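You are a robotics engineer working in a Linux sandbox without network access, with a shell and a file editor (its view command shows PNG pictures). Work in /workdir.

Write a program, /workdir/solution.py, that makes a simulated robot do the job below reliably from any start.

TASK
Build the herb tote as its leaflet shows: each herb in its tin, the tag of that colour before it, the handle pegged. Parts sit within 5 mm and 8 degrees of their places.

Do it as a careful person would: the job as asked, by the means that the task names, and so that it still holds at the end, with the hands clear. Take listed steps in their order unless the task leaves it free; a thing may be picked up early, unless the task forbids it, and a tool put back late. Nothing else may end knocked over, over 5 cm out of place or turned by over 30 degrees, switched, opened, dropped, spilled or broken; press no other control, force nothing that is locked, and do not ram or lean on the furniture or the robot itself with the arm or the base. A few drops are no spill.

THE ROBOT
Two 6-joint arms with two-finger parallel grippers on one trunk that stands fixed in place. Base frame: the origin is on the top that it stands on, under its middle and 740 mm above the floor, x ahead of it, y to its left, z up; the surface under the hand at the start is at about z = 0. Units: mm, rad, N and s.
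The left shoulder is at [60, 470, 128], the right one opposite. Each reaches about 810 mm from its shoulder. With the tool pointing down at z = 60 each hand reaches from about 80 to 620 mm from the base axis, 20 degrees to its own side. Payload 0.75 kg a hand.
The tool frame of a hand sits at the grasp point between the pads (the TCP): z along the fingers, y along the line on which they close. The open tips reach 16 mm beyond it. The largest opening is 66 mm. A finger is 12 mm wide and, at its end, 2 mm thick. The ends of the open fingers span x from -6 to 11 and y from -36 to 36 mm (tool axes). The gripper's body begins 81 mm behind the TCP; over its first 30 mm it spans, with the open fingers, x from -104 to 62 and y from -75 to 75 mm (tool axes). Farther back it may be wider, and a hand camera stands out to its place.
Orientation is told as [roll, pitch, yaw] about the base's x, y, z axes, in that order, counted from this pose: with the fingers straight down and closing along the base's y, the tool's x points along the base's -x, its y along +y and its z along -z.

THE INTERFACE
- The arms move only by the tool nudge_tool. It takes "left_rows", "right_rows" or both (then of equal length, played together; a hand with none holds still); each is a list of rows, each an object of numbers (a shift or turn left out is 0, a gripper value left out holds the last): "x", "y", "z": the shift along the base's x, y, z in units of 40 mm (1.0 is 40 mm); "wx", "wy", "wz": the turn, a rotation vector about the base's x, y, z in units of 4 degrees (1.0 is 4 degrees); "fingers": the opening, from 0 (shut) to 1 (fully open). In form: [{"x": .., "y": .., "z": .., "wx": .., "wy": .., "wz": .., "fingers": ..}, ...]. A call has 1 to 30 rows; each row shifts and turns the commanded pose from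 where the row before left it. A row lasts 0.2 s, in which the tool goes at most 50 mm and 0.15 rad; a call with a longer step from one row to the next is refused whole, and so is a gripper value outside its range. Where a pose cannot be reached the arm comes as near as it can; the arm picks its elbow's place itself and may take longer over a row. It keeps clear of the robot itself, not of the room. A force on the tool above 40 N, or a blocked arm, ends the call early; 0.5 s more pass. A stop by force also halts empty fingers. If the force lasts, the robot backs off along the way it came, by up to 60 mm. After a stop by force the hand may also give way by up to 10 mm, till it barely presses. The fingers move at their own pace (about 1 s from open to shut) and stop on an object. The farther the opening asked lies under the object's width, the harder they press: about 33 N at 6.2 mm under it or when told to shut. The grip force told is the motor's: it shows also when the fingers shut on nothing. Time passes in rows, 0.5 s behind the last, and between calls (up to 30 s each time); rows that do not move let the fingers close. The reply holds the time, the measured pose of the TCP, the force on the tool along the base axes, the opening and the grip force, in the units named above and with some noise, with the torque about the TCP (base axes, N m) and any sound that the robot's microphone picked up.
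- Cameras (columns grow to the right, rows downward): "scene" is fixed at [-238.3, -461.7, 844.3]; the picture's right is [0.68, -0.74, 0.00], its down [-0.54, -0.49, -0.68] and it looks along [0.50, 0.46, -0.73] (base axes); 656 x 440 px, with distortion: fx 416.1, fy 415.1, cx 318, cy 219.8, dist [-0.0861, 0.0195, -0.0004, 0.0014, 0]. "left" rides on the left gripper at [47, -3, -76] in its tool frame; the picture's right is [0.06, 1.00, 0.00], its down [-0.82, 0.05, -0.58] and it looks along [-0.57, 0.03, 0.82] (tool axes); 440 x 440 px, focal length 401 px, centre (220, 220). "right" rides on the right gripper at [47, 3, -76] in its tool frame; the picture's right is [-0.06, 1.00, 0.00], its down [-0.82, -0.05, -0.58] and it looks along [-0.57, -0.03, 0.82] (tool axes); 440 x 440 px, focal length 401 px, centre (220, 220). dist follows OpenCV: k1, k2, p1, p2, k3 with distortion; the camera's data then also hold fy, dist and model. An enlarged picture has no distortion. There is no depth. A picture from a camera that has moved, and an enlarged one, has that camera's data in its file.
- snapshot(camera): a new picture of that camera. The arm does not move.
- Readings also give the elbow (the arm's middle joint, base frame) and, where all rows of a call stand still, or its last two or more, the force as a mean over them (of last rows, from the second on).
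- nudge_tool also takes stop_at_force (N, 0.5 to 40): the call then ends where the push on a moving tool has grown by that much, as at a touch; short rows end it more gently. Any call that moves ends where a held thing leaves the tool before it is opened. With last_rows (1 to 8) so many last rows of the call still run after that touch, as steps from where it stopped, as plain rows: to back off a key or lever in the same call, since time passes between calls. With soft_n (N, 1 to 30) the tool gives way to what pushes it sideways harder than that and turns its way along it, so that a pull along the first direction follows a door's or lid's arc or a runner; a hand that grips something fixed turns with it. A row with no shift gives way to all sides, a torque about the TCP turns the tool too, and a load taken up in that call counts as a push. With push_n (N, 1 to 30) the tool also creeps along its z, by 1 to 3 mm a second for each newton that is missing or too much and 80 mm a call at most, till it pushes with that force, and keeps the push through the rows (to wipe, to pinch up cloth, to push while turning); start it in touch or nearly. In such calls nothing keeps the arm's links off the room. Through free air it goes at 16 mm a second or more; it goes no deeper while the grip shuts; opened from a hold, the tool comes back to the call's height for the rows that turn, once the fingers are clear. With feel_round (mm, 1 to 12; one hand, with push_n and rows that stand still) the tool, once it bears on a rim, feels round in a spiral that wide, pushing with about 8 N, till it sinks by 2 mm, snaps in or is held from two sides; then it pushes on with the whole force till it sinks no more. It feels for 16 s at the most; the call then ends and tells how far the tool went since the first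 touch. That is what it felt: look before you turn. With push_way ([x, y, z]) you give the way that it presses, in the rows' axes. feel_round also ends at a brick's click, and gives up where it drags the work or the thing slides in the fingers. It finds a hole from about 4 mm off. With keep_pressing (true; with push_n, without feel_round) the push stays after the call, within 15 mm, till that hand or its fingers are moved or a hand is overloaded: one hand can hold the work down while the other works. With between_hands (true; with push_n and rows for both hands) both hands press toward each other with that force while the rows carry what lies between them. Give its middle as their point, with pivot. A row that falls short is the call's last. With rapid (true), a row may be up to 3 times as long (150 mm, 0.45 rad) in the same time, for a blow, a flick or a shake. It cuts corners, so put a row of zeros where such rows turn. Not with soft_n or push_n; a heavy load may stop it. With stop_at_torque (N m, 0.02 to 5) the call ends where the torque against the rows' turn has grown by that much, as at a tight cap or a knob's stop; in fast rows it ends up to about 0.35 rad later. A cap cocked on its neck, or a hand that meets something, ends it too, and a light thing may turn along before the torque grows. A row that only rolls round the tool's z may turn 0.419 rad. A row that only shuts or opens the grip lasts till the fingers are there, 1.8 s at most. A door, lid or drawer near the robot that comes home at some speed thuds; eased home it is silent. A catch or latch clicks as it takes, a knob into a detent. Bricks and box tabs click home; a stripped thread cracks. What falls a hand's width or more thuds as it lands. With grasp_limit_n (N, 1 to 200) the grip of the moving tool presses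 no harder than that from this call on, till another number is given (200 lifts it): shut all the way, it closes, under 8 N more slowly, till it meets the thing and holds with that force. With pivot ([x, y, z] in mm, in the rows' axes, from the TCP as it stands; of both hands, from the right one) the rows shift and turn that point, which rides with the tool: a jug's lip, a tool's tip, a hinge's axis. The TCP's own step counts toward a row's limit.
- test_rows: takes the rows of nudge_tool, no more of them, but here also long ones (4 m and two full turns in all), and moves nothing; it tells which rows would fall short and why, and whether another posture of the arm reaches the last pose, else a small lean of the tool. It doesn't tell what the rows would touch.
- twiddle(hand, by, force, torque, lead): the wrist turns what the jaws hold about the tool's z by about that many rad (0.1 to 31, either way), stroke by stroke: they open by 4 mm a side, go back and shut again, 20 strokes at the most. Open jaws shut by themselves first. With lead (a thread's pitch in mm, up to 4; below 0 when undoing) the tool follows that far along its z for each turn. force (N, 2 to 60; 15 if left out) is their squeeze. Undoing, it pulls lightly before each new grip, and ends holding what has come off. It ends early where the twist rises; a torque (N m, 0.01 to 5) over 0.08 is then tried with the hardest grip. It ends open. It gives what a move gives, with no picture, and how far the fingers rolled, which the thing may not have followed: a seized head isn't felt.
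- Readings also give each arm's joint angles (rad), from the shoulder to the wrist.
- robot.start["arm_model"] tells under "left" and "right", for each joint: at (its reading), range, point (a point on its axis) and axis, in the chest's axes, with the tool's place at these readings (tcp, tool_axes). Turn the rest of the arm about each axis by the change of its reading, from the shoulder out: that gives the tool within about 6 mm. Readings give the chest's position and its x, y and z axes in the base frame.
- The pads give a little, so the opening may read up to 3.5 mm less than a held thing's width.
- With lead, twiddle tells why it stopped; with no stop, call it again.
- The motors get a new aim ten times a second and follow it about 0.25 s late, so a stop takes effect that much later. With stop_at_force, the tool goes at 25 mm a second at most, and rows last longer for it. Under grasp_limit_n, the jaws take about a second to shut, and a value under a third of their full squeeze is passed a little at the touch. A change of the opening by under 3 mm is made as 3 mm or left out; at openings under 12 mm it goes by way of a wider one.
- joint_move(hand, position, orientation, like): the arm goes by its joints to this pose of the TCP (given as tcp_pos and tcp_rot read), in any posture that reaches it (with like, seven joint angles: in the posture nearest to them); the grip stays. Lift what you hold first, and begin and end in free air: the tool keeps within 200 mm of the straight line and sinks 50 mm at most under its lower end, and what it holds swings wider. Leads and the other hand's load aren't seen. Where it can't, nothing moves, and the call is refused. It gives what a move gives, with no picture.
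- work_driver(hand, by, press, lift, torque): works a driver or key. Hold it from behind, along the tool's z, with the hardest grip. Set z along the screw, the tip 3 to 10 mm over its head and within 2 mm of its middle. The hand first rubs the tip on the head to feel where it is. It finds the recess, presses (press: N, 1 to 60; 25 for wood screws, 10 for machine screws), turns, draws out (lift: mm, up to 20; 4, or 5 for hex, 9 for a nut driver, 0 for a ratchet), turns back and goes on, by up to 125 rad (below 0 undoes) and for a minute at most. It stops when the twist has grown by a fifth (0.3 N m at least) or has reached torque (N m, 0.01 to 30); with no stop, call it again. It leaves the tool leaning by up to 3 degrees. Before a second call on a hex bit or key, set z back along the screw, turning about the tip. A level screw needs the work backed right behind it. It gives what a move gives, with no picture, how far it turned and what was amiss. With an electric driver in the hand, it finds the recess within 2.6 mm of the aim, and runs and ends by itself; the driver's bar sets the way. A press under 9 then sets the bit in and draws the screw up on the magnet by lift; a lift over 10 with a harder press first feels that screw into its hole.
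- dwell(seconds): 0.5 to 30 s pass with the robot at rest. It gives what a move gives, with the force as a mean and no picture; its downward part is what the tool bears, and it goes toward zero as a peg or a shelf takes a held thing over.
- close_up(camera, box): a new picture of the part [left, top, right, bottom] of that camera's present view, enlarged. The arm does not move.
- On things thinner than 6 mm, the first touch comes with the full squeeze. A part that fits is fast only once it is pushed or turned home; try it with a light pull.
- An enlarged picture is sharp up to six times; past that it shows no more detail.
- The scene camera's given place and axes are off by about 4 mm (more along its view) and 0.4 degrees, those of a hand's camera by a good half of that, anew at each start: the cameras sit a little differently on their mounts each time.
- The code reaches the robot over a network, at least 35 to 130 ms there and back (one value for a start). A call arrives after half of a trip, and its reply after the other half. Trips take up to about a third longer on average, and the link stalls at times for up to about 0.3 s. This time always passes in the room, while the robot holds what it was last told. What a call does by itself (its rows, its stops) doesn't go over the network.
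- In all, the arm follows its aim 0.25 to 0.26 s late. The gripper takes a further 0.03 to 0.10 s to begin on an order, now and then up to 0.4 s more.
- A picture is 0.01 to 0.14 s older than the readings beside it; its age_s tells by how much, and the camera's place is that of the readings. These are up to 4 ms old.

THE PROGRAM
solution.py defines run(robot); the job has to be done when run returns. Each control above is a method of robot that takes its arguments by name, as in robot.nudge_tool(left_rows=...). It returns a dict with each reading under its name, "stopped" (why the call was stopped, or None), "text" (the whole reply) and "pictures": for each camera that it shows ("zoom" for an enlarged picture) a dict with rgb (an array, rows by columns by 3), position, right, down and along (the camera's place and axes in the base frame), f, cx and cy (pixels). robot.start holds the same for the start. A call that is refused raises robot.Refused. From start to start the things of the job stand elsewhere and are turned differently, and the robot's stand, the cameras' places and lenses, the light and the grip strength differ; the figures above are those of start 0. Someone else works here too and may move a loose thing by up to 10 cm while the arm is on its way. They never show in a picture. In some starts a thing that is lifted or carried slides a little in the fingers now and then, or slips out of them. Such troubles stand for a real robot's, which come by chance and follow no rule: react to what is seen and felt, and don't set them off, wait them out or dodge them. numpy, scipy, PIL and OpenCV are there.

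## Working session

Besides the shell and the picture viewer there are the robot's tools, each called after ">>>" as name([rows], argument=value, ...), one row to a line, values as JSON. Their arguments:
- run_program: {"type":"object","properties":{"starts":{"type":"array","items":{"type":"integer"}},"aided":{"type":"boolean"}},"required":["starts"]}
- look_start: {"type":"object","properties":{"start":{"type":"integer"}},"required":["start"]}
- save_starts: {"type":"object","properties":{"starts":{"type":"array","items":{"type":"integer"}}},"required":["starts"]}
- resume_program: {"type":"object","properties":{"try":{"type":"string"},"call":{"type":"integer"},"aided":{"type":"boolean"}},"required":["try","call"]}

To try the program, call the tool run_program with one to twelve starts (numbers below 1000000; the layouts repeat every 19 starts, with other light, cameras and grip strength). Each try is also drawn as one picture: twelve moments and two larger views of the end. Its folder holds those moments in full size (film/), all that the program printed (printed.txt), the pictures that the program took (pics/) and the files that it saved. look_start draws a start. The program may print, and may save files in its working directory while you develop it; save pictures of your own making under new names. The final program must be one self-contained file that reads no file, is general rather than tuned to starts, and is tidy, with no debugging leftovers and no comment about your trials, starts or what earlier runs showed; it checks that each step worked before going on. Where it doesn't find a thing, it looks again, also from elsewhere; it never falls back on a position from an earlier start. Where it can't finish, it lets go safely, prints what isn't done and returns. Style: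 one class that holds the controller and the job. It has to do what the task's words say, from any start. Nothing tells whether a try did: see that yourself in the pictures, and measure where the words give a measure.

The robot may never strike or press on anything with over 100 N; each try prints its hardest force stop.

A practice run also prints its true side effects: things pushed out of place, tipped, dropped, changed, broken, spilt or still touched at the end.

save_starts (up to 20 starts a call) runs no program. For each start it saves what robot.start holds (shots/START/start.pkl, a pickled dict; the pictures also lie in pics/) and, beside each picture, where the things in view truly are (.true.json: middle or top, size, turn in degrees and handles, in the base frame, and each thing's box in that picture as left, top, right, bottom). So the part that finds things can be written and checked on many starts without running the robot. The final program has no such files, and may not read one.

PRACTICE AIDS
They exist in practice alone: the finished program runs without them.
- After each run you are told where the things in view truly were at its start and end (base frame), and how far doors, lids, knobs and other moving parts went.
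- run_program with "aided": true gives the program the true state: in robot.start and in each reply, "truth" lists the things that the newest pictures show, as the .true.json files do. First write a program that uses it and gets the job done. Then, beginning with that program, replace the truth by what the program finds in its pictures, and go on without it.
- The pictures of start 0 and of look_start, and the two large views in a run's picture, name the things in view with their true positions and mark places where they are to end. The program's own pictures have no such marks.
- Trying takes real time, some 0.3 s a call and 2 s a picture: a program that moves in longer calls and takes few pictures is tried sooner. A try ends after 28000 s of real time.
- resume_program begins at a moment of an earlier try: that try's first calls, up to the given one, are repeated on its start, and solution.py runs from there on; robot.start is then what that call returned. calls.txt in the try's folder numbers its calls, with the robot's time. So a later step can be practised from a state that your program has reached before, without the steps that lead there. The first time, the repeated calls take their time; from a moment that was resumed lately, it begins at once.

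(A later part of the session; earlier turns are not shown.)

```bash
cd /workdir; cat src/55_track.py src/70_job.py
```

```text
    # ---------------------------------------------------------------- keeping track of the parts

    def glance(self, points):
        """Pictures of some points by all the cameras that face them as they stand."""
        return [view for view in (self.look_at(camera, points) for camera in self.mount) if view]

    def visit(self, hand, q, points):
        """The picture, if any, that an empty hand gets of some points from a posture."""
        if not self.travel(hand, q):
            return []
        self.set_fingers(hand, FULL_OPENING)
        return [view for view in [self.look_at(hand, points)] if view]

    def free_hands(self, spot):
        return sorted((hand for hand in HANDS if hand not in self.held), key=lambda hand: -SIDE[hand] * spot[1])

    def surroundings(self, name, spots):
        corners = apply(self.where(name), self.parts[name].shape.corners)
        corners = corners[np.linalg.norm(corners - spots[:, None], axis=-1).min(0) < 240]
        return np.vstack([corners] + [spot + box(*[(-40, 40)] * 3) for spot in spots])

    def insight(self, view, names, worlds, spots):
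        """How firmly a view fixes a part, or the first against the others, at each spot: inverse covariances."""
        firm = []
        for name, world in zip(names, worlds):
            points, _, across = self.edges_seen(self.parts[name].shape, self.where(name), view, world)
            weight = 1 / (1 + ((points - spots[:, None]) ** 2).sum(-1) / 45 ** 2)
            firm.append(np.einsum("sn,na,nb->sab", weight, across, across) + 1e-3 * np.eye(3))
        doubt = np.linalg.inv(firm[0]) + (np.linalg.inv(sum(firm[1:])) if firm[1:] else 0)
        return np.linalg.inv(doubt + 0.3 ** 2 * np.eye(3))

    def observe(self, names, spots, error, loose=0 * Z):
        """Pictures from as many places as it takes to measure a part, or one against others, with so small an error."""
        region, squash = self.surroundings(names[0], spots), np.eye(3) - 0.7 * np.outer(loose, loose)
        centre, near = (region.min(0) + region.max(0)) / 2, np.clip(1.15 * np.linalg.norm(np.ptp(region, axis=0)), 180, 400)

        def doubt(known):
            return np.sqrt(np.linalg.eigvalsh(squash @ np.linalg.inv(known) @ squash).mean(0) @ (0.15, 0.15, 0.9))

        def gain(view):
            return self.insight(view, names, [self.blockers(view, [name]) for name in names], spots)

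        views = self.glance(region)
        known = sum(map(gain, views), np.tile(np.eye(3) / 9, (len(spots), 1, 1)))
        for hand in self.free_hands(centre):
            if doubt(known) < error:
                break
            postures, lens = self.vantages(hand, centre, near, near + 170)[:36], self.view_of(hand, self.lens[hand])
            worlds = [self.obstacles(hand, [name]) for name in names]
            gains = [self.insight(Record(**{**vars(lens), "pose": eye}), names, worlds, spots)
                     for eye in self.tool(hand, postures) @ self.mount[hand]]
            for _ in range(min(3, len(gains))):
                costs = [doubt(known + more) for more in gains] + 3e-5 * np.abs(postures - self.joints(hand)) @ SWING
                best = np.argmin(costs)
                if doubt(known) < error or doubt(known + gains[best]) > 0.95 * doubt(known):
                    break
                gains[best] = 0
                for view in self.visit(hand, postures[best], region):
                    views.append(view)
                    known = known + gain(view)
            if len(self.held) < 1 and doubt(known) > 2 * error:
                self.rest(hand)
            else:
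                break
        return views

    def tote_edges(self):
        """The floor's edges with those of the slats and tags, which tell better how far it has slid along itself."""
        edges = [SHAPES["floor"].edges]
        for name in set(SLATS + TAGS).intersection(self.built):
            frame, own = inverse(self.where("floor")) @ self.where(name), self.parts[name].shape.edges
            own = own[np.abs(own[:, 3]) < 0.5]
            edges.append(np.c_[apply(frame, own[:, :3]), own[:, 3:] @ frame[:3, :3].T])
        return np.vstack(edges)

    def tracked(self, name, leeway=1.0):
        """A part as a body to be fitted, with the doubt that goes with how it is held or rests."""
        hand, model = self.holder_of(name), self.parts[name].shape
        size = model.size.max()
        if hand:
            tool, lever = self.tool(hand), np.linalg.norm((self.load(hand) - 11 * Z)[:, ::2], axis=1).max()
            tilt = min(0.07, 3 / size + 0.005)
            body = self.body(name, self.where(name), np.array([2, 1.2, 2]), [tilt, min(0.15, 6 / lever), tilt])
            body.pivot, body.doubt = apply(tool, 11 * Z), np.kron(np.eye(2), tool[:3, :3]) @ body.doubt
        elif name in BOARDS and name in self.built:
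            body = self.body(name, self.where(name), 1.2, 0.008)
            body.pivot, hinge = body.pose[:3, 3], body.pose[:3, 1]
            body.doubt[3:, 3:] += 0.028 * np.outer(hinge, hinge)
        else:
            tilt = 2.5 / size if name != "floor" else 0.003
            body = self.body(name, self.where(name), 1.5, np.array([tilt, tilt, 2.5 / size]))
        if name == "handle" or hand and name in SLATS:
            body.doubt[:3, :3] += 3 * np.outer(body.pose[:3, 0], body.pose[:3, 0])
        if name == "floor" and (self.holder_of("handle") or "handle" in self.built):
            body.doubt[:3, :3] += 4 * np.outer(body.pose[:3, 0], body.pose[:3, 0])
            body.model = Record(**{**vars(model), "edges": self.tote_edges()})
        body.doubt *= leeway
        return body

    def note(self, frames):
        """Takes the measured poses of parts for true. What is built moves with its base."""
        moves = {name: frame @ inverse(self.where(name)) for name, frame in frames.items()}
        for name, place in PLACES.items():
            base = place.base[0] if len(place.base) == 1 else "floor"
            if name in self.built and name not in moves and base in moves:
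                moves[name] = moves[base]
                self.parts[name].pose = moves[base] @ self.parts[name].pose
        for name, frame in frames.items():
            self.parts[name].pose, hand = frame, self.holder_of(name)
            if hand:
                self.held[hand].grip = inverse(self.tool(hand)) @ frame

    def rivals(self, body, foremost):
        """Other poses that a fitted part is apt to be in: slid lengthwise, in its seat, or caught above that."""
        name, frames = body.name, []
        if name == "handle" or name in SLATS and foremost:
            frames += list(body.pose @ pose(np.outer((0, -12, -6, 6, 12), X)))
        if name in BOARDS + ("floor",) and self.holder_of("handle") and body.support < 0.55:
            frames += list(body.pose @ pose(np.outer(range(-20, 21, 5), X)))
        if name in SLATS + TAGS and name in self.built and body.support < 0.6:
            for left, right in itertools.product(LEDGES if name in SLATS else (0,), repeat=2):
                frames.append(self.seat(name) @ pose((left + right) / 2 * Z, about(Y, (left - right) / (2 * SLOT_X))))
        return frames

    def measure(self, names, views):
        """Updates the poses of parts from pictures. Tells, for those that they bear out, how well they do.

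        A part that fits poorly is sought farther off.
        """
        def merit(body):
            prior = self.tracked(body.name)
            step = step_between(pose(prior.pivot), body.pose @ inverse(prior.pose) @ pose(prior.pivot))
            return body.seen * (body.support - 0.3) - 12 * np.log1p(np.sum(np.linalg.solve(prior.doubt, step) ** 2) / 5)

        def refitted(name, frame, leeway):
            body = self.tracked(name, leeway)
            body.pose = frame
            self.fit([body], result.views)
            return body

        bodies = [self.tracked(name) for name in dict.fromkeys(names)]
        result, changed = self.fit(bodies, views), False
        for k, body in enumerate(bodies if result else ()):
            if body.seen > 12:
                for leeway in (2, 3.5):
                    if bodies[k].support < 0.58:
                        bodies[k] = max(bodies[k], refitted(body.name, self.where(body.name), leeway), key=merit)
                rivals = [refitted(body.name, frame, 0.8) for frame in self.rivals(bodies[k], k == 0)]
                rival = max([bodies[k]] + rivals, key=merit)
                if corner_shift(body.model, rival.pose, bodies[k].pose) > 3.5:
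                    bodies[k] = rival
            changed |= corner_shift(body.model, bodies[k].pose, body.pose) > 1
            bodies[k].doubt = body.doubt / 2
        if changed:
            self.fit(bodies, views)
        good = [body for body in bodies if body.support > 0.42 and body.seen > max(12, len(body.model.edges) / 11)]
        self.note({body.name: body.pose for body in good})
        return {body.name: body.support for body in good}

    def colour_shares(self, name, views):
        """How much of a part shows its colour in pictures: where it should be, and a little aside in each direction."""
        model, shown = self.parts[name].shape, []
        points = apply(self.where(name), model.core) + 14 * unit(box(*[(0, -1, 1)] * 3))[:, None]
        for view in views:
            pixels = self.project(view, points).round().astype(int)
            seen = ((pixels >= 0) & (pixels < view.size)).all((0, 2))
            seen[seen] = ~hidden(self.blockers(view, [name]), view.pose[:3, 3], points[0, seen], -2)
            shown.append(self.shows(view, model.colours)[pixels[:, seen, 1], pixels[:, seen, 0]])
        shown = np.hstack(shown)
        return shown.mean(1) if shown.shape[1] > 15 else None

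    def colour_fits(self, name, views):
        shares = self.colour_shares(name, views)
        return shares is None or shares[0] > max(0.4, 0.7 * shares.max())

    def look_round(self, centre, radius, count):
        """Pictures of a patch of the table, from sides as unlike as can be."""
        region, near = centre + box((-radius, radius), (-radius, radius), (-20, 20)), np.clip(2.6 * radius, 180, 400)
        views, ways = [view for view in [self.look_at("scene", region)] if view], [-Z]
        for hand in self.free_hands(centre):
            if len(ways) <= count:
                self.rest(OTHER[hand])
                postures, world = self.vantages(hand, centre, near, near + 110), self.obstacles(hand)
                eyes = (self.tool(hand, postures) @ self.mount[hand])[:, :3, 3]
                clear = [not hidden(world, eye, centre[None] + 45 * unit(eye - centre))[0] for eye in eyes]
                sides = unit(eyes - centre)
                fitness = np.where(clear & (sides[:, 2] > 0.4), 0.5 * sides[:, 2], -9) if len(eyes) else np.zeros(0)
                while len(ways) <= count and (fitness > 0).any():
                    best = np.argmax(fitness + np.linalg.norm(sides[:, None] - ways, axis=-1).min(1))
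                    fitness[best], fresh = -9, self.visit(hand, postures[best], region)
                    views, ways = views + fresh, ways + [sides[best]] * len(fresh)
        return views

    def find(self, name, views, centre=None, radius=0, anyhow=False):
        """Searches pictures for a part: resting on the table, round a spot or all over, or else lying anyhow."""
        area = (TABLE_LOW, TABLE_HIGH) if centre is None else (centre[:2] - radius, centre[:2] + radius)
        found = [(self.search(name, views, area), 0.04), (anyhow and self.rummage(name, views), 0.1)]
        found = [body for body, least in found if body and body.support > 0.46 and body.merit > least]
        if found:
            body = max(found, key=lambda body: body.support)
            self.parts.setdefault(name, Record(shape=body.model, pose=body.pose))
            turned = name == "floor" and body.pose[:3, 0] @ self.where(name)[:3, 0] < 0
            self.note({name: body.pose @ pose(rotation=TWO_WAYS[int(turned)])})
        return bool(found)

    def middle(self, name):
        return apply(self.where(name), self.parts[name].shape.middle)

    def key_spots(self, name):
        return apply(self.where(name), PEG_HOLES) if name == "handle" else self.middle(name)[None]

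    def confirm(self, name, anyhow=False):
        """Takes a close look at a loose part. Tells whether it is about where it was thought to be."""
        centre = self.middle(name)
        if name in TAGS and (anyhow or centre[2] < 60):
            views = self.look_round(centre, 40, 4)
            if self.find(name, views, centre, 20, anyhow):
                return True
        else:
            views = self.observe([name], self.key_spots(name), 0.45)
        return self.measure([name], views).get(name, 0) > (SURE if name in SLATS + TAGS else 0)

    def review(self, centre, views):
        """Measures the loose things round a spot again, and takes the parts among them that are gone for fallen."""
        for name in [name for name in self.parts if name not in self.built + ["floor"] and not self.holder_of(name)]:
            near = np.linalg.norm((self.middle(name) - centre)[:2]) < 200
            if near and not self.measure([name], views) and name in PLACES and not self.colour_fits(name, views):
                self.lose(name)

    def lose(self, name):
        self.fallen[name] = self.middle(name) * [1, 1, 0] + 20 * Z
        del self.parts[name]

    def locate(self, name):
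        """Makes sure where a loose part lies now, and searches ever wider if it is gone."""
        if name in self.parts and self.confirm(name):
            return
        centre = self.middle(name) * [1, 1, 0] + 20 * Z if name in self.parts else self.fallen.get(name)
        views = [] if centre is None else self.look_round(centre, 130 + SHAPES[kind_of(name)].size.max() / 4, 6)
        if views and name not in self.parts:
            self.review(centre, views)
        if not (views and self.find(name, views, centre, 140, name != "floor")):
            views += self.table_pictures(40)
            require(self.find(name, views, anyhow=name != "floor"), "it was not found")
        for other in [other for other in self.fallen if other not in self.parts]:
            self.find(other, views, self.fallen[other], 140, True)
        self.confirm(name, True)

    # ---------------------------------------------------------------- the job

    def take_stock(self):
        """Calibrates on the leaflet, then finds the parts and what else stands on the table."""
        self.rise()
        leaflet = self.leaflet_pictures()
        if not self.calibrate(leaflet):
            leaflet += self.leaflet_pictures()
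            require(self.calibrate(leaflet), "the leaflet was not found")
        views = self.table_pictures()
        self.learn_light(leaflet, views)
        if not self.find("floor", views):
            views += self.table_pictures(40)
            require(self.find("floor", views), "the tote's floor was not found")
        self.level(views)
        for again in (False, True):
            if again and not set(PLACES) <= set(self.parts):
                views += self.table_pictures(40)
            for name in [name for name in SEARCH_ORDER if name not in self.parts]:
                carried = {"stand": "board", "rack": "slat"}.get(name)
                spots = [self.middle(other) for other in self.parts if kind_of(other) == carried]
                self.find(name, views, np.mean(spots, 0) if spots else None, 50, again and name in PLACES)
        self.room = OUTSKIRTS + [self.leaflet, self.wall]
        self.room += self.strangers(views)

    def align(self, name):
        """Of the poses in which a part looks the same, takes the one that is nearest to its seat."""
        frames = self.where(name) @ PLACES[name].turns
        self.note({name: frames[np.linalg.norm(step_between(frames, self.seat(name))[:, 3:], axis=1).argmin()]})

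    def misfit(self, name):
        """How far a part is from its place: the shift of its middle, and its turn."""
        self.align(name)
        model, away = self.parts[name].shape, inverse(self.seat(name)) @ self.where(name)
        turn = np.arccos(min(1, away[2, 2])) if len(model.outline) else np.linalg.norm(spin_of(away[:3, :3]))
        return np.linalg.norm(apply(away, model.middle) - model.middle), turn

    def fits(self, name):
        shift, turn = self.misfit(name)
        return shift < 3.8 and turn < 0.1 and (name != "handle" or self.peg_room() > 0.6)

    def is_home(self, name):
        names = [name, *PLACES[name].base]
        views = self.observe(names[name in HERBS:], self.key_spots(name), 0.5)
        if name in HERBS:
            return names[1] in self.measure(names[1:] + ["floor"], views) and self.fits(name) and self.colour_fits(name, views)
        return self.measure(names + ["floor"], views).get(name, 0) > SURE and self.fits(name)

    def in_the_way(self, name):
        """The loose tags and pegs that lie on a part or where it belongs."""
        corners = self.parts[name].shape.corners
        outline = convex(box(*np.c_[corners.min(0), corners.max(0)]))
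        world = gather([(None, frame, outline) for frame in (self.where(name), self.seat(name))])
        return [other for other in TAGS + PEGS if other in self.parts and other not in self.built + [name]
                and gaps(world, apply(self.where(other), self.parts[other].shape.dots), 0) < 1]

    def clear_away(self, name):
        self.locate(name)
        self.set_aside(name)

    def install(self, name):
        """One try at getting a part into its place, from wherever it is."""
        if "place was lost" in self.troubles.pop(name, ""):
            self.locate("floor")
        if not self.holder_of(name):
            self.locate(name)
            for other in self.in_the_way(name) if name not in TAGS + PEGS else ():
                self.attempt(self.clear_away, other)
                self.empty_hands()
        if self.holder_of(name) or not self.fits(name):
            if name == "handle" and not self.holder_of(name) and self.is_threaded():
                self.even_out()
            else:
                self.put(name, self.fetch(name))
        self.built.append(name)
        require(self.stays(name), "it did not come to rest in its place")

    def stays(self, name):
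        """Looks whether a part that counts as built is in its place. If not, it no longer counts."""
        if not self.is_home(name):
            self.built.remove(name)
        return name in self.built

    def attempt(self, action, name):
        """Tells whether an action on a part went through, and notes the trouble if not."""
        try:
            action(name)
            return True
        except self.mishaps as trouble:
            self.troubles[name] = str(trouble)
            return False

    def empty_hands(self):
        """Sets down what the hands hold: on a free patch or, failing that, right where they are."""
        for hand in HANDS:
            if hand in self.held and not self.attempt(self.set_aside, self.held[hand].name):
                for holder in list(self.held):
                    self.advance(holder, pose(-400 * Z) @ self.tool(holder), -Z)
                    self.let_go(holder)

    def do_step(self, names):
        """Installs the parts of one step of the leaflet, giving each several turns. Tells whether all are in."""
        for name in names * 5:
            if name not in self.built and set(PLACES[name].base) <= {"floor", *self.built}:
                if name == PEGS[0] and PEGS[1] not in self.built and set(PEGS) <= set(self.parts):
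                    self.pair_up(PEGS)
                if not self.attempt(self.install, name) and (self.holder_of(name) or name not in self.parts):
                    self.attempt(self.install, name)
                self.empty_hands()
                if name in PEGS and not self.stays("handle"):
                    self.troubles["handle"] = "it has shifted"
        return all(name in self.built for name in names)

    def build(self):
        """Follows the leaflet, checks the parts that a later step may have knocked off, and tells what is not done."""
        try:
            self.take_stock()
            if all(self.do_step(names) for names in STEPS):
                self.do_step([name for name in TAGS + PEGS if not self.stays(name)])
            for hand in HANDS:
                self.rest(hand)
        except self.mishaps as trouble:
            print(f"The work was stopped: {trouble}.")
        for name in PLACES:
            if name not in self.built:
                print(f"Not in its place: {name} ({self.troubles.get(name, 'an earlier step is not done')}).")


def run(robot):
    ToteBuilder(robot).build()
```

```bash
cd /workdir; cat src/17_colours.py src/18_grasps.py src/19_places.py src/20_arm.py
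```

```text
# -------------------------------------------------------------------- the colours

# Logarithms of brightness against the table, of red over green and of blue over green; then their spreads:
# of the brightness, of the colour's strength, of its hue.
PALETTE = {"table": (-0.05, 0.055, -0.06, 0.23, 0.045, 0.028), "black": (-1.0, -0.02, 0.03, 0.5, 0.07, 0.07),
           "white": (0.65, 0.015, -0.03, 0.25, 0.04, 0.03), "pine": (0.25, 0.21, -0.32, 0.4, 0.08, 0.028),
           "brown": (-0.05, 0.31, -0.34, 0.4, 0.09, 0.028), "green": (0.25, -0.16, -0.2, 0.4, 0.06, 0.04),
           "red": (-0.2, 0.98, -0.08, 0.35, 0.22, 0.07), "blue": (0.2, -0.31, 0.3, 0.45, 0.11, 0.06),
           "pink": (0.3, 0.43, 0.19, 0.45, 0.13, 0.05), "yellow": (0.2, 0.13, -0.92, 0.45, 0.22, 0.06),
           "soil": (-1.0, 0.16, -0.15, 0.28, 0.07, 0.05), "basil": (-0.65, -0.57, -1.2, 0.4, 0.22, 0.08),
           "sage": (-0.85, 0.18, 0.37, 0.4, 0.11, 0.06), "chives": (-0.55, -0.42, -0.62, 0.4, 0.17, 0.06),
           "blossom": (0.15, 0.3, 0.28, 0.4, 0.1, 0.04), "parsley": (-1.25, -0.62, -0.74, 0.35, 0.22, 0.1),
           "lemon": (0.8, -0.02, -0.42, 0.22, 0.17, 0.04), "rose": (0.75, 0.17, 0.145, 0.3, 0.07, 0.04),
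           "sky": (0.75, -0.17, 0.17, 0.25, 0.07, 0.05)}
PAPER = 230.0
WOODS = ("pine", "brown")
CELL, VOXEL, LIGHT_CELL = 2.5, 4.0, 20.0
TABLE_LOW, TABLE_HIGH = np.array([-40.0, -620.0]), np.array([720.0, 760.0])
PARKING = ((40, -470), (540, 470))  # the table is sure to reach from one arm's foot to the other's


# -------------------------------------------------------------------- the ways to hold a part

def pinch(points, axis, width, bite, cost=0.0, round_one=False):
    """Tool poses, in a part's frame, that close along an axis on these points, the tips `bite` beyond them."""
    side = np.cross(axis, Z if axis[2] == 0 else X)
    turns = about(axis, np.radians(np.arange(0, 360, 15 if round_one else 10))) @ np.c_[side, axis, np.cross(side, axis)]
    turns = about(Z, np.radians(np.arange(0, 360, 15)))[:, None] @ turns if round_one else [turns, turns * [-1, -1, 1]]
    tools = np.vstack([pose(point, np.reshape(turns, (-1, 3, 3))) @ pose((-2.5, 0, bite - TIP)) for point in points])
    return Record(tool=tools, width=np.full(len(tools), float(width)), cost=np.full(len(tools), cost))


def skewed(frame, skew):
    """A part's pose, rolled about its length and raised enough for the lower finger to stay off the table."""
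    return pose(16 * abs(skew) * Z) @ frame @ pose(rotation=about(X, skew))


def hand_balls(opening, load=None):
    """The gripper, and the dots of what it carries, as balls in the tool's frame."""
    fingers = FINGER_DOTS + opening / 2 * Y
    dots = np.vstack([fingers, fingers * [1, -1, 1]] + ([] if load is None else [load]))
    return np.vstack([np.c_[dots, np.zeros(len(dots))], HAND_BALLS + [0, 0, 0, 2]])


def hand_solids(tool, opening):
    fingers = [tool @ pose(side * min(opening, FULL_OPENING) / 2 * Y, np.diag([1, side, 1])) for side in (1, -1)]
    return ([(None, tool, solid) for link, solid in ARM_SOLIDS if link == 5]
            + [(None, finger, solid) for finger in fingers for solid in FINGER])


def hand_gaps(world, tools, openings, enough=12.0):
    """The least distance of the gripper from a world, for each tool pose with its opening."""
    result = np.zeros(len(tools))
    for opening in np.unique(openings):
        balls, chosen = hand_balls(min(opening, FULL_OPENING)), openings == opening
        result[chosen] = gaps(world, apply(tools[chosen], balls[:, :3]), balls[:, 3], enough)
    return result


@functools.cache
def grasps_of(kind):
    """All grasps of a part that the gripper can take without touching it elsewhere.

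    On their way the fingers have to clear a span, over a depth: more than the width where leaves are in between.
    """
    grasps = joined(PINCHES[kind.split()[-1]])
    grasps.span = np.maximum(grasps.width, 50.0 * (kind in HERBS))
    grasps.depth = np.full(len(grasps.width), 50.0 * (kind in HERBS))
    for back, wider, least in ((0, 1, -1), (0, 10, 1.5), (3, 10, 1.5), (8, 10, 1.5), (20, 10, 1.5), (STANDOFF, 66, 4)):
        gap = hand_gaps(SHAPES[kind].bulk, grasps.tool @ pose(-back * Z), grasps.span + wider, 5)
        grasps = chosen_rows(grasps, gap > least)
    return grasps


STANDOFF, RETREAT, LIFT, HOVER = 55.0, 45.0, 40.0, 14.0
PLAYS, RELEASE = (16.0, 8.0), 6.0  # how much wider than a part the fingers open to take it, and to let it go
LEAVES_GIVE, GRAZE = 4.0, 3.0  # how far a potted herb yields to a hand that brushes it, and anything to a bold one
SKEW = 0.2  # the handle rolls into line with fingers that come at it so much askew
HANDOVER, SETBACK, STOPOVER, LONG_LEVER = 4.0, 5.0, 10.0, 15.0  # costs, against those of postures and narrow gaps
PINCHES = {
    "holder": [pinch([8 * Z], X, 8.8, 5), pinch([(x, 0, 8) for x in (-64, 64)], X, 8.8, 5, 3)],
    "board": [pinch([211 * Z], X, 12, 7, 0.5), pinch([165 * Z], X, 12, 12), pinch([120 * Z], X, 12, 8, 0.5),
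              pinch([202 * Z], Y, 42, 9, 1), pinch([202 * Z], Y, 42, 3.5, 4), pinch([160 * Z], Y, 48.2, 3.5, 4),
              pinch([120 * Z], Y, 57.4, 3.5, 4), pinch([12 * Z, (0, -46, 38), (0, 46, 38)], X, 12, 7, 4)],
    "tin": [pinch([68 * Z, 50 * Z], Y, 52, 9, round_one=True), pinch([25 * Z], Y, 52, 9, 1, True)],
    "slat": [pinch([(x, 0, 30)], Y, 8, bite, abs(x) / 20 + (11 - bite) / 2.2) for x in (-64, -8, 0, 8, 64) for bite in (4, 7, 11)]
            + [pinch([(x, 0, 17)], Z, 34, 2, 4 + abs(x) / 50) for x in (-165, -120, -70, 0, 70, 120, 165)]
            + [pinch([(x, 0, 4) for x in (-120, 0, 120)] + box((-166, -120, 120, 166), (0,), (27,)).tolist(), Y, 8, 7, 7)],
    "handle": [pinch([(x, 0, 0)], axis, width, 6 - (abs(x) > 100), abs(x) / 30)
               for x in (-176, -125, -70, -35, 0, 35, 70, 125, 176) for axis, width in ((Y, 18), (Z, 14))],
    "peg": [pinch([33 * Z], Y, 14, 6, round_one=True), pinch([34.5 * Z], Y, 14, 4, 1, True), pinch([26 * Z], Y, 14, 5, 1, True),
            pinch([12 * Z], Y, 6.9, 5, 2, True), pinch([30 * Z], Y, 14, 2.5, 6, True)],
    "tag": [pinch([(0, -1.5, z) for z in (-12, 0, 12)], X, 44, 6), pinch([(0, -1.5, 13.5), (0, -1.5, -14)], Y, 3, 4.5, 1),
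            pinch([(x, -1.5, z) for x in (-17, 17) for z in (-8, 11)], Y, 3, 4, 2),
            pinch([(x, -1.5, 0) for x in (-13, 0, 13)], Z, 38, 6, 0.5), pinch([(0, 11, -2)], X, 24, 5, 1)]}
PINCHES.update(dict.fromkeys(HERBS, [pinch([67 * Z], Y, 43.5, 7, round_one=True), pinch([56 * Z], Y, 43, 8, 0.5, True),
                                     pinch([28 * Z], Y, 41, 8, 1, True)]))
GRIP = {"tin": 20, **dict.fromkeys(HERBS, 13)}  # the squeeze in N for what is soft


# -------------------------------------------------------------------- the leaflet

def stage(spots, mouths, end, hover, back=Z, start=np.eye(4), board=None):
    """A straight push, against the direction `back`, of a part whose spots have to fit into openings.

    Distances count from the pose `start`: the part waits at `hover`, meets an opening at each mouth and stops at `end`.
    An opening in an end board gives way, as that board can lean.
    """
    return Record(spots=np.array(spots, float), mouths=mouths, end=end, hover=hover, back=back, start=start, board=board)


def way_in(stages, cost=0.0):
    moves = [each.start @ pose(distance * each.back) for each in stages
             for distance in (each.hover, each.mouths[0], (each.mouths[0] + each.end) / 2, each.end)]
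    return Record(stages=stages, moves=np.array([pose(35 * Z) @ moves[0]] + moves), cost=cost)


def lowering(spots, mouths, drops):
    """The ways of a part that goes straight down and may be let go at any of these heights."""
    return [way_in([stage(spots, mouths, drop, mouths[0] + HOVER)], 0.15 * (drop - drops[0])) for drop in drops]


def threading(end):
    """The handle goes slanted over one board into the other's hole, is levelled, and is drawn back into the first."""
    hole = pose((end * SLOT_X, 0, 1.25))
    slanted = hole @ pose(rotation=about(Y, end * SLANT)) @ pose(-end * SLOT_X * X)
    return way_in([stage([end * 182 * X], (38.5,), -50, 50, -end * X, slanted, BOARDS[end > 0]),
                   stage([-end * 182 * X, end * 100 * X], (38.5,), 0, 50, end * X, pose(1.25 * Z), BOARDS[end < 0])])


def fitting(base, at, play, turns, ways, feature=(0, 0, 0)):
    """Where a part belongs: at a spot of its base, or midway between the same feature of two bases.

    It has so much play there, and looks the same after any of the turns.
    """
    return Record(base=base, at=np.array(at, float), play=play, turns=pose(rotation=turns), ways=ways,
                  feature=np.array(feature, float))


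SLANT, STROKES = 0.125, (9, -9, 8, -7, 4, -2, 0)  # how the handle is tilted to thread it, and worked to centre it
LEDGES = (0, 12, 20.5)  # the heights above its seat at which an end of a slat can come to rest
PEG_HOLES = np.outer((-PEG_X, PEG_X), X)
ONE_WAY, TWO_WAYS, ANY_WAY = (about(Z, np.arange(count) * 2 * np.pi / count) for count in (1, 2, 24))
BOARDS, SLATS, PEGS = ((kind + " 1", kind + " 2") for kind in ("board", "slat", "peg"))
TINS, TAGS = (tuple(colour + kind for colour in COLOURS) for kind in (" tin", " tag"))
STEPS = (("holder",), BOARDS, TINS, HERBS, SLATS, TAGS, ("handle", PEGS[0], "handle", PEGS[1]))
PLACES = {"holder": fitting(("floor",), DECK * Z, 1, TWO_WAYS, lowering(box((-120, 120), (-41, 41), (0,)), (22,), (0, 3)))}
for name, x in zip(BOARDS, (-SLOT_X, SLOT_X)):
    PLACES[name] = fitting(("floor",), (x, 0, DECK), 0.5, TWO_WAYS, lowering([-25 * Y, 25 * Y], (22,), (0,)))
for name, x in zip(TINS, TIN_X):
    PLACES[name] = fitting(("holder",), x * X, 1.5, ANY_WAY, lowering([0 * Z], (16,), (0, 6)))
for name, tin in zip(HERBS, TINS):
    PLACES[name] = fitting((tin,), 4 * Z, 1.5, ANY_WAY, lowering([0 * Z], (76,), (20, 26, 34, 44)))
for name, y in zip(SLATS, (SLAT_Y, -SLAT_Y)):
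    PLACES[name] = fitting(BOARDS, -12 * Z, 0.5, TWO_WAYS,
                           lowering([(x, 0, 8) for x in (-SLOT_X, SLOT_X)], (32.5, 20.5), (0, 8, 14)), (0, y, NOTCH_Z))
for name, x in zip(TAGS, TIN_X):
    PLACES[name] = fitting(("slat 2",), (x, -5.25, 32.2), 1.2, ONE_WAY, lowering([(0, 5, -10)], (21, 13), (0, 5)))
PLACES["handle"] = fitting(BOARDS, -1.25 * Z, 0.8, np.vstack([TWO_WAYS, TWO_WAYS @ about(X, np.pi)]),
                           [threading(-1), threading(1)], HOLE_Z * Z)
for name, x in zip(PEGS, (-PEG_X, PEG_X)):
    PLACES[name] = fitting(("handle",), (x, 0, -15), 0.6, ANY_WAY, lowering([0 * Z], (22,), (0, 5, 10, 14)))
SEARCH_ORDER = BOARDS + SLATS + ("holder", "handle", "stand", "rack", "rail") + TINS + HERBS + TAGS + PEGS
class ToteBuilder:
    """The controller and the job."""

    def __init__(self, robot):
        self.robot, self.mishaps = robot, (RuntimeError, ValueError, LookupError, robot.Refused)
        self.random = np.random.default_rng(0)
        self.offset = {hand: np.zeros(6) for hand in HANDS}
        self.shift = {hand: np.zeros(3) for hand in HANDS}
        self.shoulder = dict(SHOULDER)
        self.told, self.read, self.width, self.aim = {}, {}, {}, {}
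        self.take_readings(robot.start)
        self.way = {hand: np.zeros(6) for hand in HANDS}
        for hand in HANDS:
            self.aim[hand] = self.read[hand] + self.lead(hand, self.read[hand], np.zeros(6))
        self.parts, self.held, self.fallen, self.troubles, self.room, self.built = {}, {}, {}, {}, [], []
        self.setbacks = {hand: [] for hand in HANDS}
        self.bold = False
        self.given_mount = {"scene": np.eye(4)}
        for hand in HANDS:
            self.given_mount[hand] = inverse(self.tool(hand)) @ self.given_pose(robot.start["pictures"][hand])
        self.mount = dict(self.given_mount)
        self.lens = {camera: robot.start["pictures"][camera] for camera in self.mount}

    # ---------------------------------------------------------------- kinematics

    def links(self, hand, q):
        """The frames of turret, upper arm, forearm, wrist fork, wrist and tool."""
        shifts = (self.shoulder[hand], 0 * Z, UPPER_ARM, FOREARM * Z, 0 * Z, HAND_LENGTH * Z)
        frames = []
        for index, (shift, axis) in enumerate(zip(shifts, (Z, Y, Y, Z, Y, Z))):
            joint = pose(shift, about(axis, q[..., index]))
            frames.append(frames[-1] @ joint if frames else joint)
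        return frames

    def tool(self, hand, q=None):
        return self.links(hand, self.joints(hand) if q is None else q)[-1]

    def motors(self, hand, told):
        return self.solve(hand, pose(self.shift[hand] + self.shoulder[hand] - SHOULDER[hand]) @ told)

    def joints(self, hand):
        return self.read[hand] + self.offset[hand]

    def solve(self, hand, tool):
        """The joint angles for tool poses; a pose beyond reach gives a stretched arm."""
        wrist = tool[..., :3, 3] - HAND_LENGTH * tool[..., :3, 2] - self.shoulder[hand]
        upper, crook = np.linalg.norm(UPPER_ARM), np.arctan2(UPPER_ARM[0], UPPER_ARM[2])
        cosine = ((wrist ** 2).sum(-1) - upper ** 2 - FOREARM ** 2) / (2 * upper * FOREARM)
        bend = np.arccos(np.clip(cosine, -1, 1))
        turret = np.arctan2(wrist[..., 1], wrist[..., 0])
        lean = np.arctan2(np.hypot(wrist[..., 0], wrist[..., 1]), wrist[..., 2])
        lean = lean - np.arctan2(FOREARM * np.sin(bend), upper + FOREARM * np.cos(bend))
        rest = about(Y, -lean - bend) @ about(Z, -turret) @ tool[..., :3, :3]
        return np.stack([turret, lean - crook, bend + crook,
                         np.arctan2(rest[..., 1, 2], rest[..., 0, 2]),
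                         np.arccos(np.clip(rest[..., 2, 2], -1, 1)),
                         np.arctan2(rest[..., 2, 1], -rest[..., 2, 0])], -1)

    def leeway(self, hand, q):
        """How far the joints are from their nearest limit, or the wrist from the turret's axis; negative beyond it."""
        read, lean = q - self.offset[hand], q[..., 1]
        outreach = UPPER_ARM[0] * np.cos(lean) + UPPER_ARM[2] * np.sin(lean) + FOREARM * np.sin(lean + q[..., 2])
        return np.minimum(np.minimum(read - JOINT_LOW, JOINT_HIGH - read).min(-1), (outreach - 80) / 400)

    def jacobian(self, hand, q, point):
        frames = self.links(hand, q)
        axes = np.array([frame[:3, k] for frame, k in zip(frames, (2, 1, 1, 2, 1, 2))])
        origins = np.array([frame[:3, 3] for frame in frames])
        return np.hstack([np.cross(axes, point - origins), axes]).T

    def lead(self, hand, q, way):
        """By how much the aim has to lead the joints while they move that way."""
        frames = self.links(hand, q)
        elbow, wrist, tool = frames[2][..., :3, 3], frames[3][..., :3, 3], frames[5]
        masses = ((0.8, 0.3 * SHOULDER[hand] + 0.7 * elbow, 1), (0.32, 0.67 * elbow + 0.33 * wrist, 2),
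                  (0.41, 0.2 * elbow + 0.8 * wrist, 3),
                  (0.9, wrist + 85 * tool[..., :3, 2] - 12 * tool[..., :3, 0], 5))
        load = np.zeros(q.shape)
        for joint, (frame, k) in enumerate(zip(frames, (2, 1, 1, 2, 1, 2))):
            moment = sum(mass * (at - frame[..., :3, 3]) for mass, at, last in masses if last >= joint)
            load[..., joint] = 9.81e-3 * (moment[..., 0] * frame[..., 1, k] - moment[..., 1] * frame[..., 0, k])
        return SAG * load + way * (PLAY + PLAY_GAIN * np.abs(load))

    # ---------------------------------------------------------------- motion

    def call(self, name, **arguments):
        reply = getattr(self.robot, name)(**arguments)
        if "left_tcp_pos" in reply:
            self.take_readings(reply)
        return reply

    def take_readings(self, reply):
        for hand in HANDS:
            turn = Rotation.from_euler("xyz", reply[hand + "_tcp_rot"]).as_matrix() @ np.diag([-1, 1, -1])
            self.told[hand] = pose(reply[hand + "_tcp_pos"], turn)
            self.read[hand] = self.motors(hand, self.told[hand])
            self.width[hand] = reply[hand + "_gripper_width"]

    def send(self, hand, aims):
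        """Plays a list of joint aims as rows. Tells whether all of them ran."""
        start = self.aim[hand]
        chain = [start]
        for aim in aims:
            step = step_between(*self.tool(hand, np.array([chain[-1], aim])))
            count = int(max(np.linalg.norm(step[:3]) / 46, np.linalg.norm(step[3:]) / 0.14)) + 1
            chain += list(np.linspace(chain[-1], aim, count + 1)[1:])
        tools = self.tool(hand, np.array(chain))
        steps = step_between(tools[:-1], tools[1:]) / np.repeat([40, np.radians(4)], 3)
        rows = [dict(zip(("x", "y", "z", "wx", "wy", "wz"), step.tolist())) for step in steps]
        for first in range(0, len(rows), 30):
            reply = self.call("nudge_tool", **{hand + "_rows": rows[first:first + 30]})
            if reply["stopped"] or "reach" in reply["text"]:
                self.aim[hand] = self.read[hand].copy()
                return False
        self.aim[hand] = chain[-1]
        return True

    def follow(self, hand, path, pace=36.0, learn=0.6):
        """Moves along joint waypoints, at most `pace` mm a row, making up for sag and friction."""
        points = np.vstack([self.joints(hand), path])
        steps = np.diff(points, axis=0)
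        lengths = np.abs(steps) @ SWING
        lengths = np.maximum(lengths, 260 * np.abs(steps).max(1)) / pace
        marks = np.r_[0, np.cumsum(lengths + 1e-9)]
        count = int(np.ceil(marks[-1] * 1.2))
        share = np.arange(1, count + 1) / count
        along = marks[-1] * (share - 0.06 * np.sin(2 * np.pi * share))
        wanted = np.stack([np.interp(along, marks, points[:, j]) for j in range(6)], 1) - self.offset[hand]
        leads = [self.lead(hand, wanted, way) for way in (-1, 1)]
        at, aim, way, driven, aims = self.read[hand], self.aim[hand], self.way[hand], np.zeros(6, bool), []
        for q, down, up in zip(wanted, *leads):
            moving = np.abs(q - at) > 1.5e-4
            way, at = np.where(moving, np.sign(q - at), way), np.where(moving, q, at)
            aim, driven = np.where(moving, q + np.where(way > 0, up, down), aim), driven | moving
            aims.append(aim)
        if not self.send(hand, aims + aims[-1:]):
            for holder in list(self.held):
                self.check_hold(holder)
            return False
        self.way[hand] = way
        now = self.read[hand]
        self.aim[hand] = aim + learn * driven * (now + self.lead(hand, now, way) - aim)
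        return True

    def settle(self, hand, goal, points, within=0.6, tries=6, loose=0 * Z):
        """Brings points of the tool to where they are at a goal pose, moving only joints worth their friction."""
        point, squash = apply(goal, points.mean(0)), np.eye(3) - 0.85 * np.outer(loose, loose)
        levers = np.vstack([squash @ np.c_[np.eye(3), -skew(arm)] for arm in apply(goal, points) - point])
        weight = np.linalg.cholesky(levers.T @ levers / len(points) + np.diag(np.repeat([0, 200], 3))).T
        for attempt in range(tries + 1):
            q = self.joints(hand)
            error = weight @ step_between(self.tool(hand) @ pose(points.mean(0)), goal @ pose(points.mean(0)))
            if np.linalg.norm(error) < within or attempt == tries or (attempt > 1 and np.linalg.norm(error) > 5):
                break
            jacobian = weight @ self.jacobian(hand, q, point)
            reach = np.linalg.norm(jacobian, axis=0)
            best, change = error @ error, None
            for chosen in map(np.array, itertools.product((False, True), repeat=6)):
                used = jacobian * chosen
                step = np.linalg.solve(used.T @ used + np.eye(6), used.T @ error)
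                doubt = chosen * reach * np.where(step * self.way[hand] > 0, 1.0e-3, 1.4e-3)
                cost = np.sum((used @ step - error) ** 2) + doubt @ doubt
                if cost < best - 1e-9:
                    best, change = cost, step
            if change is None or not self.follow(hand, [q + change]):
                break
        return np.linalg.norm(error)

    def line(self, hand, start, end, spacing=8.0):
        """Joint waypoints along the straight way between two tool poses."""
        step = step_between(start, end)
        count = int(max(np.linalg.norm(step[:3]), 150 * np.linalg.norm(step[3:])) / spacing) + 1
        return self.solve(hand, moved(start, np.arange(1, count + 1)[:, None] / count * step))

    def glide(self, hand, goal, pace=14.0, learn=0.6):
        """Goes straight to a tool pose. The other hand makes way if it is empty."""
        path, other = self.line(hand, self.tool(hand), goal), gather(self.arm_solids(OTHER[hand]))
        if self.clearance(hand, path, other, hand_balls(self.width[hand], self.load(hand))).min() < 14:
            self.rest(OTHER[hand])
        return self.follow(hand, path, pace, learn)

    def set_fingers(self, hand, opening, squeeze=200):
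        """Opens or shuts a hand; with that many newtons at most."""
        if abs(min(opening, FULL_OPENING) - self.width[hand]) > 2:
            rows = [{"fingers": float(min(opening / FULL_OPENING, 1))}, {}, {}]
            self.call("nudge_tool", **{hand + "_rows": rows}, grasp_limit_n=squeeze)

    def relax(self, hand):
        """Takes the strain out of the joints, so that the arm neither presses nor springs away."""
        self.send(hand, [self.read[hand] + self.lead(hand, self.read[hand], np.zeros(6))] * 2)
```

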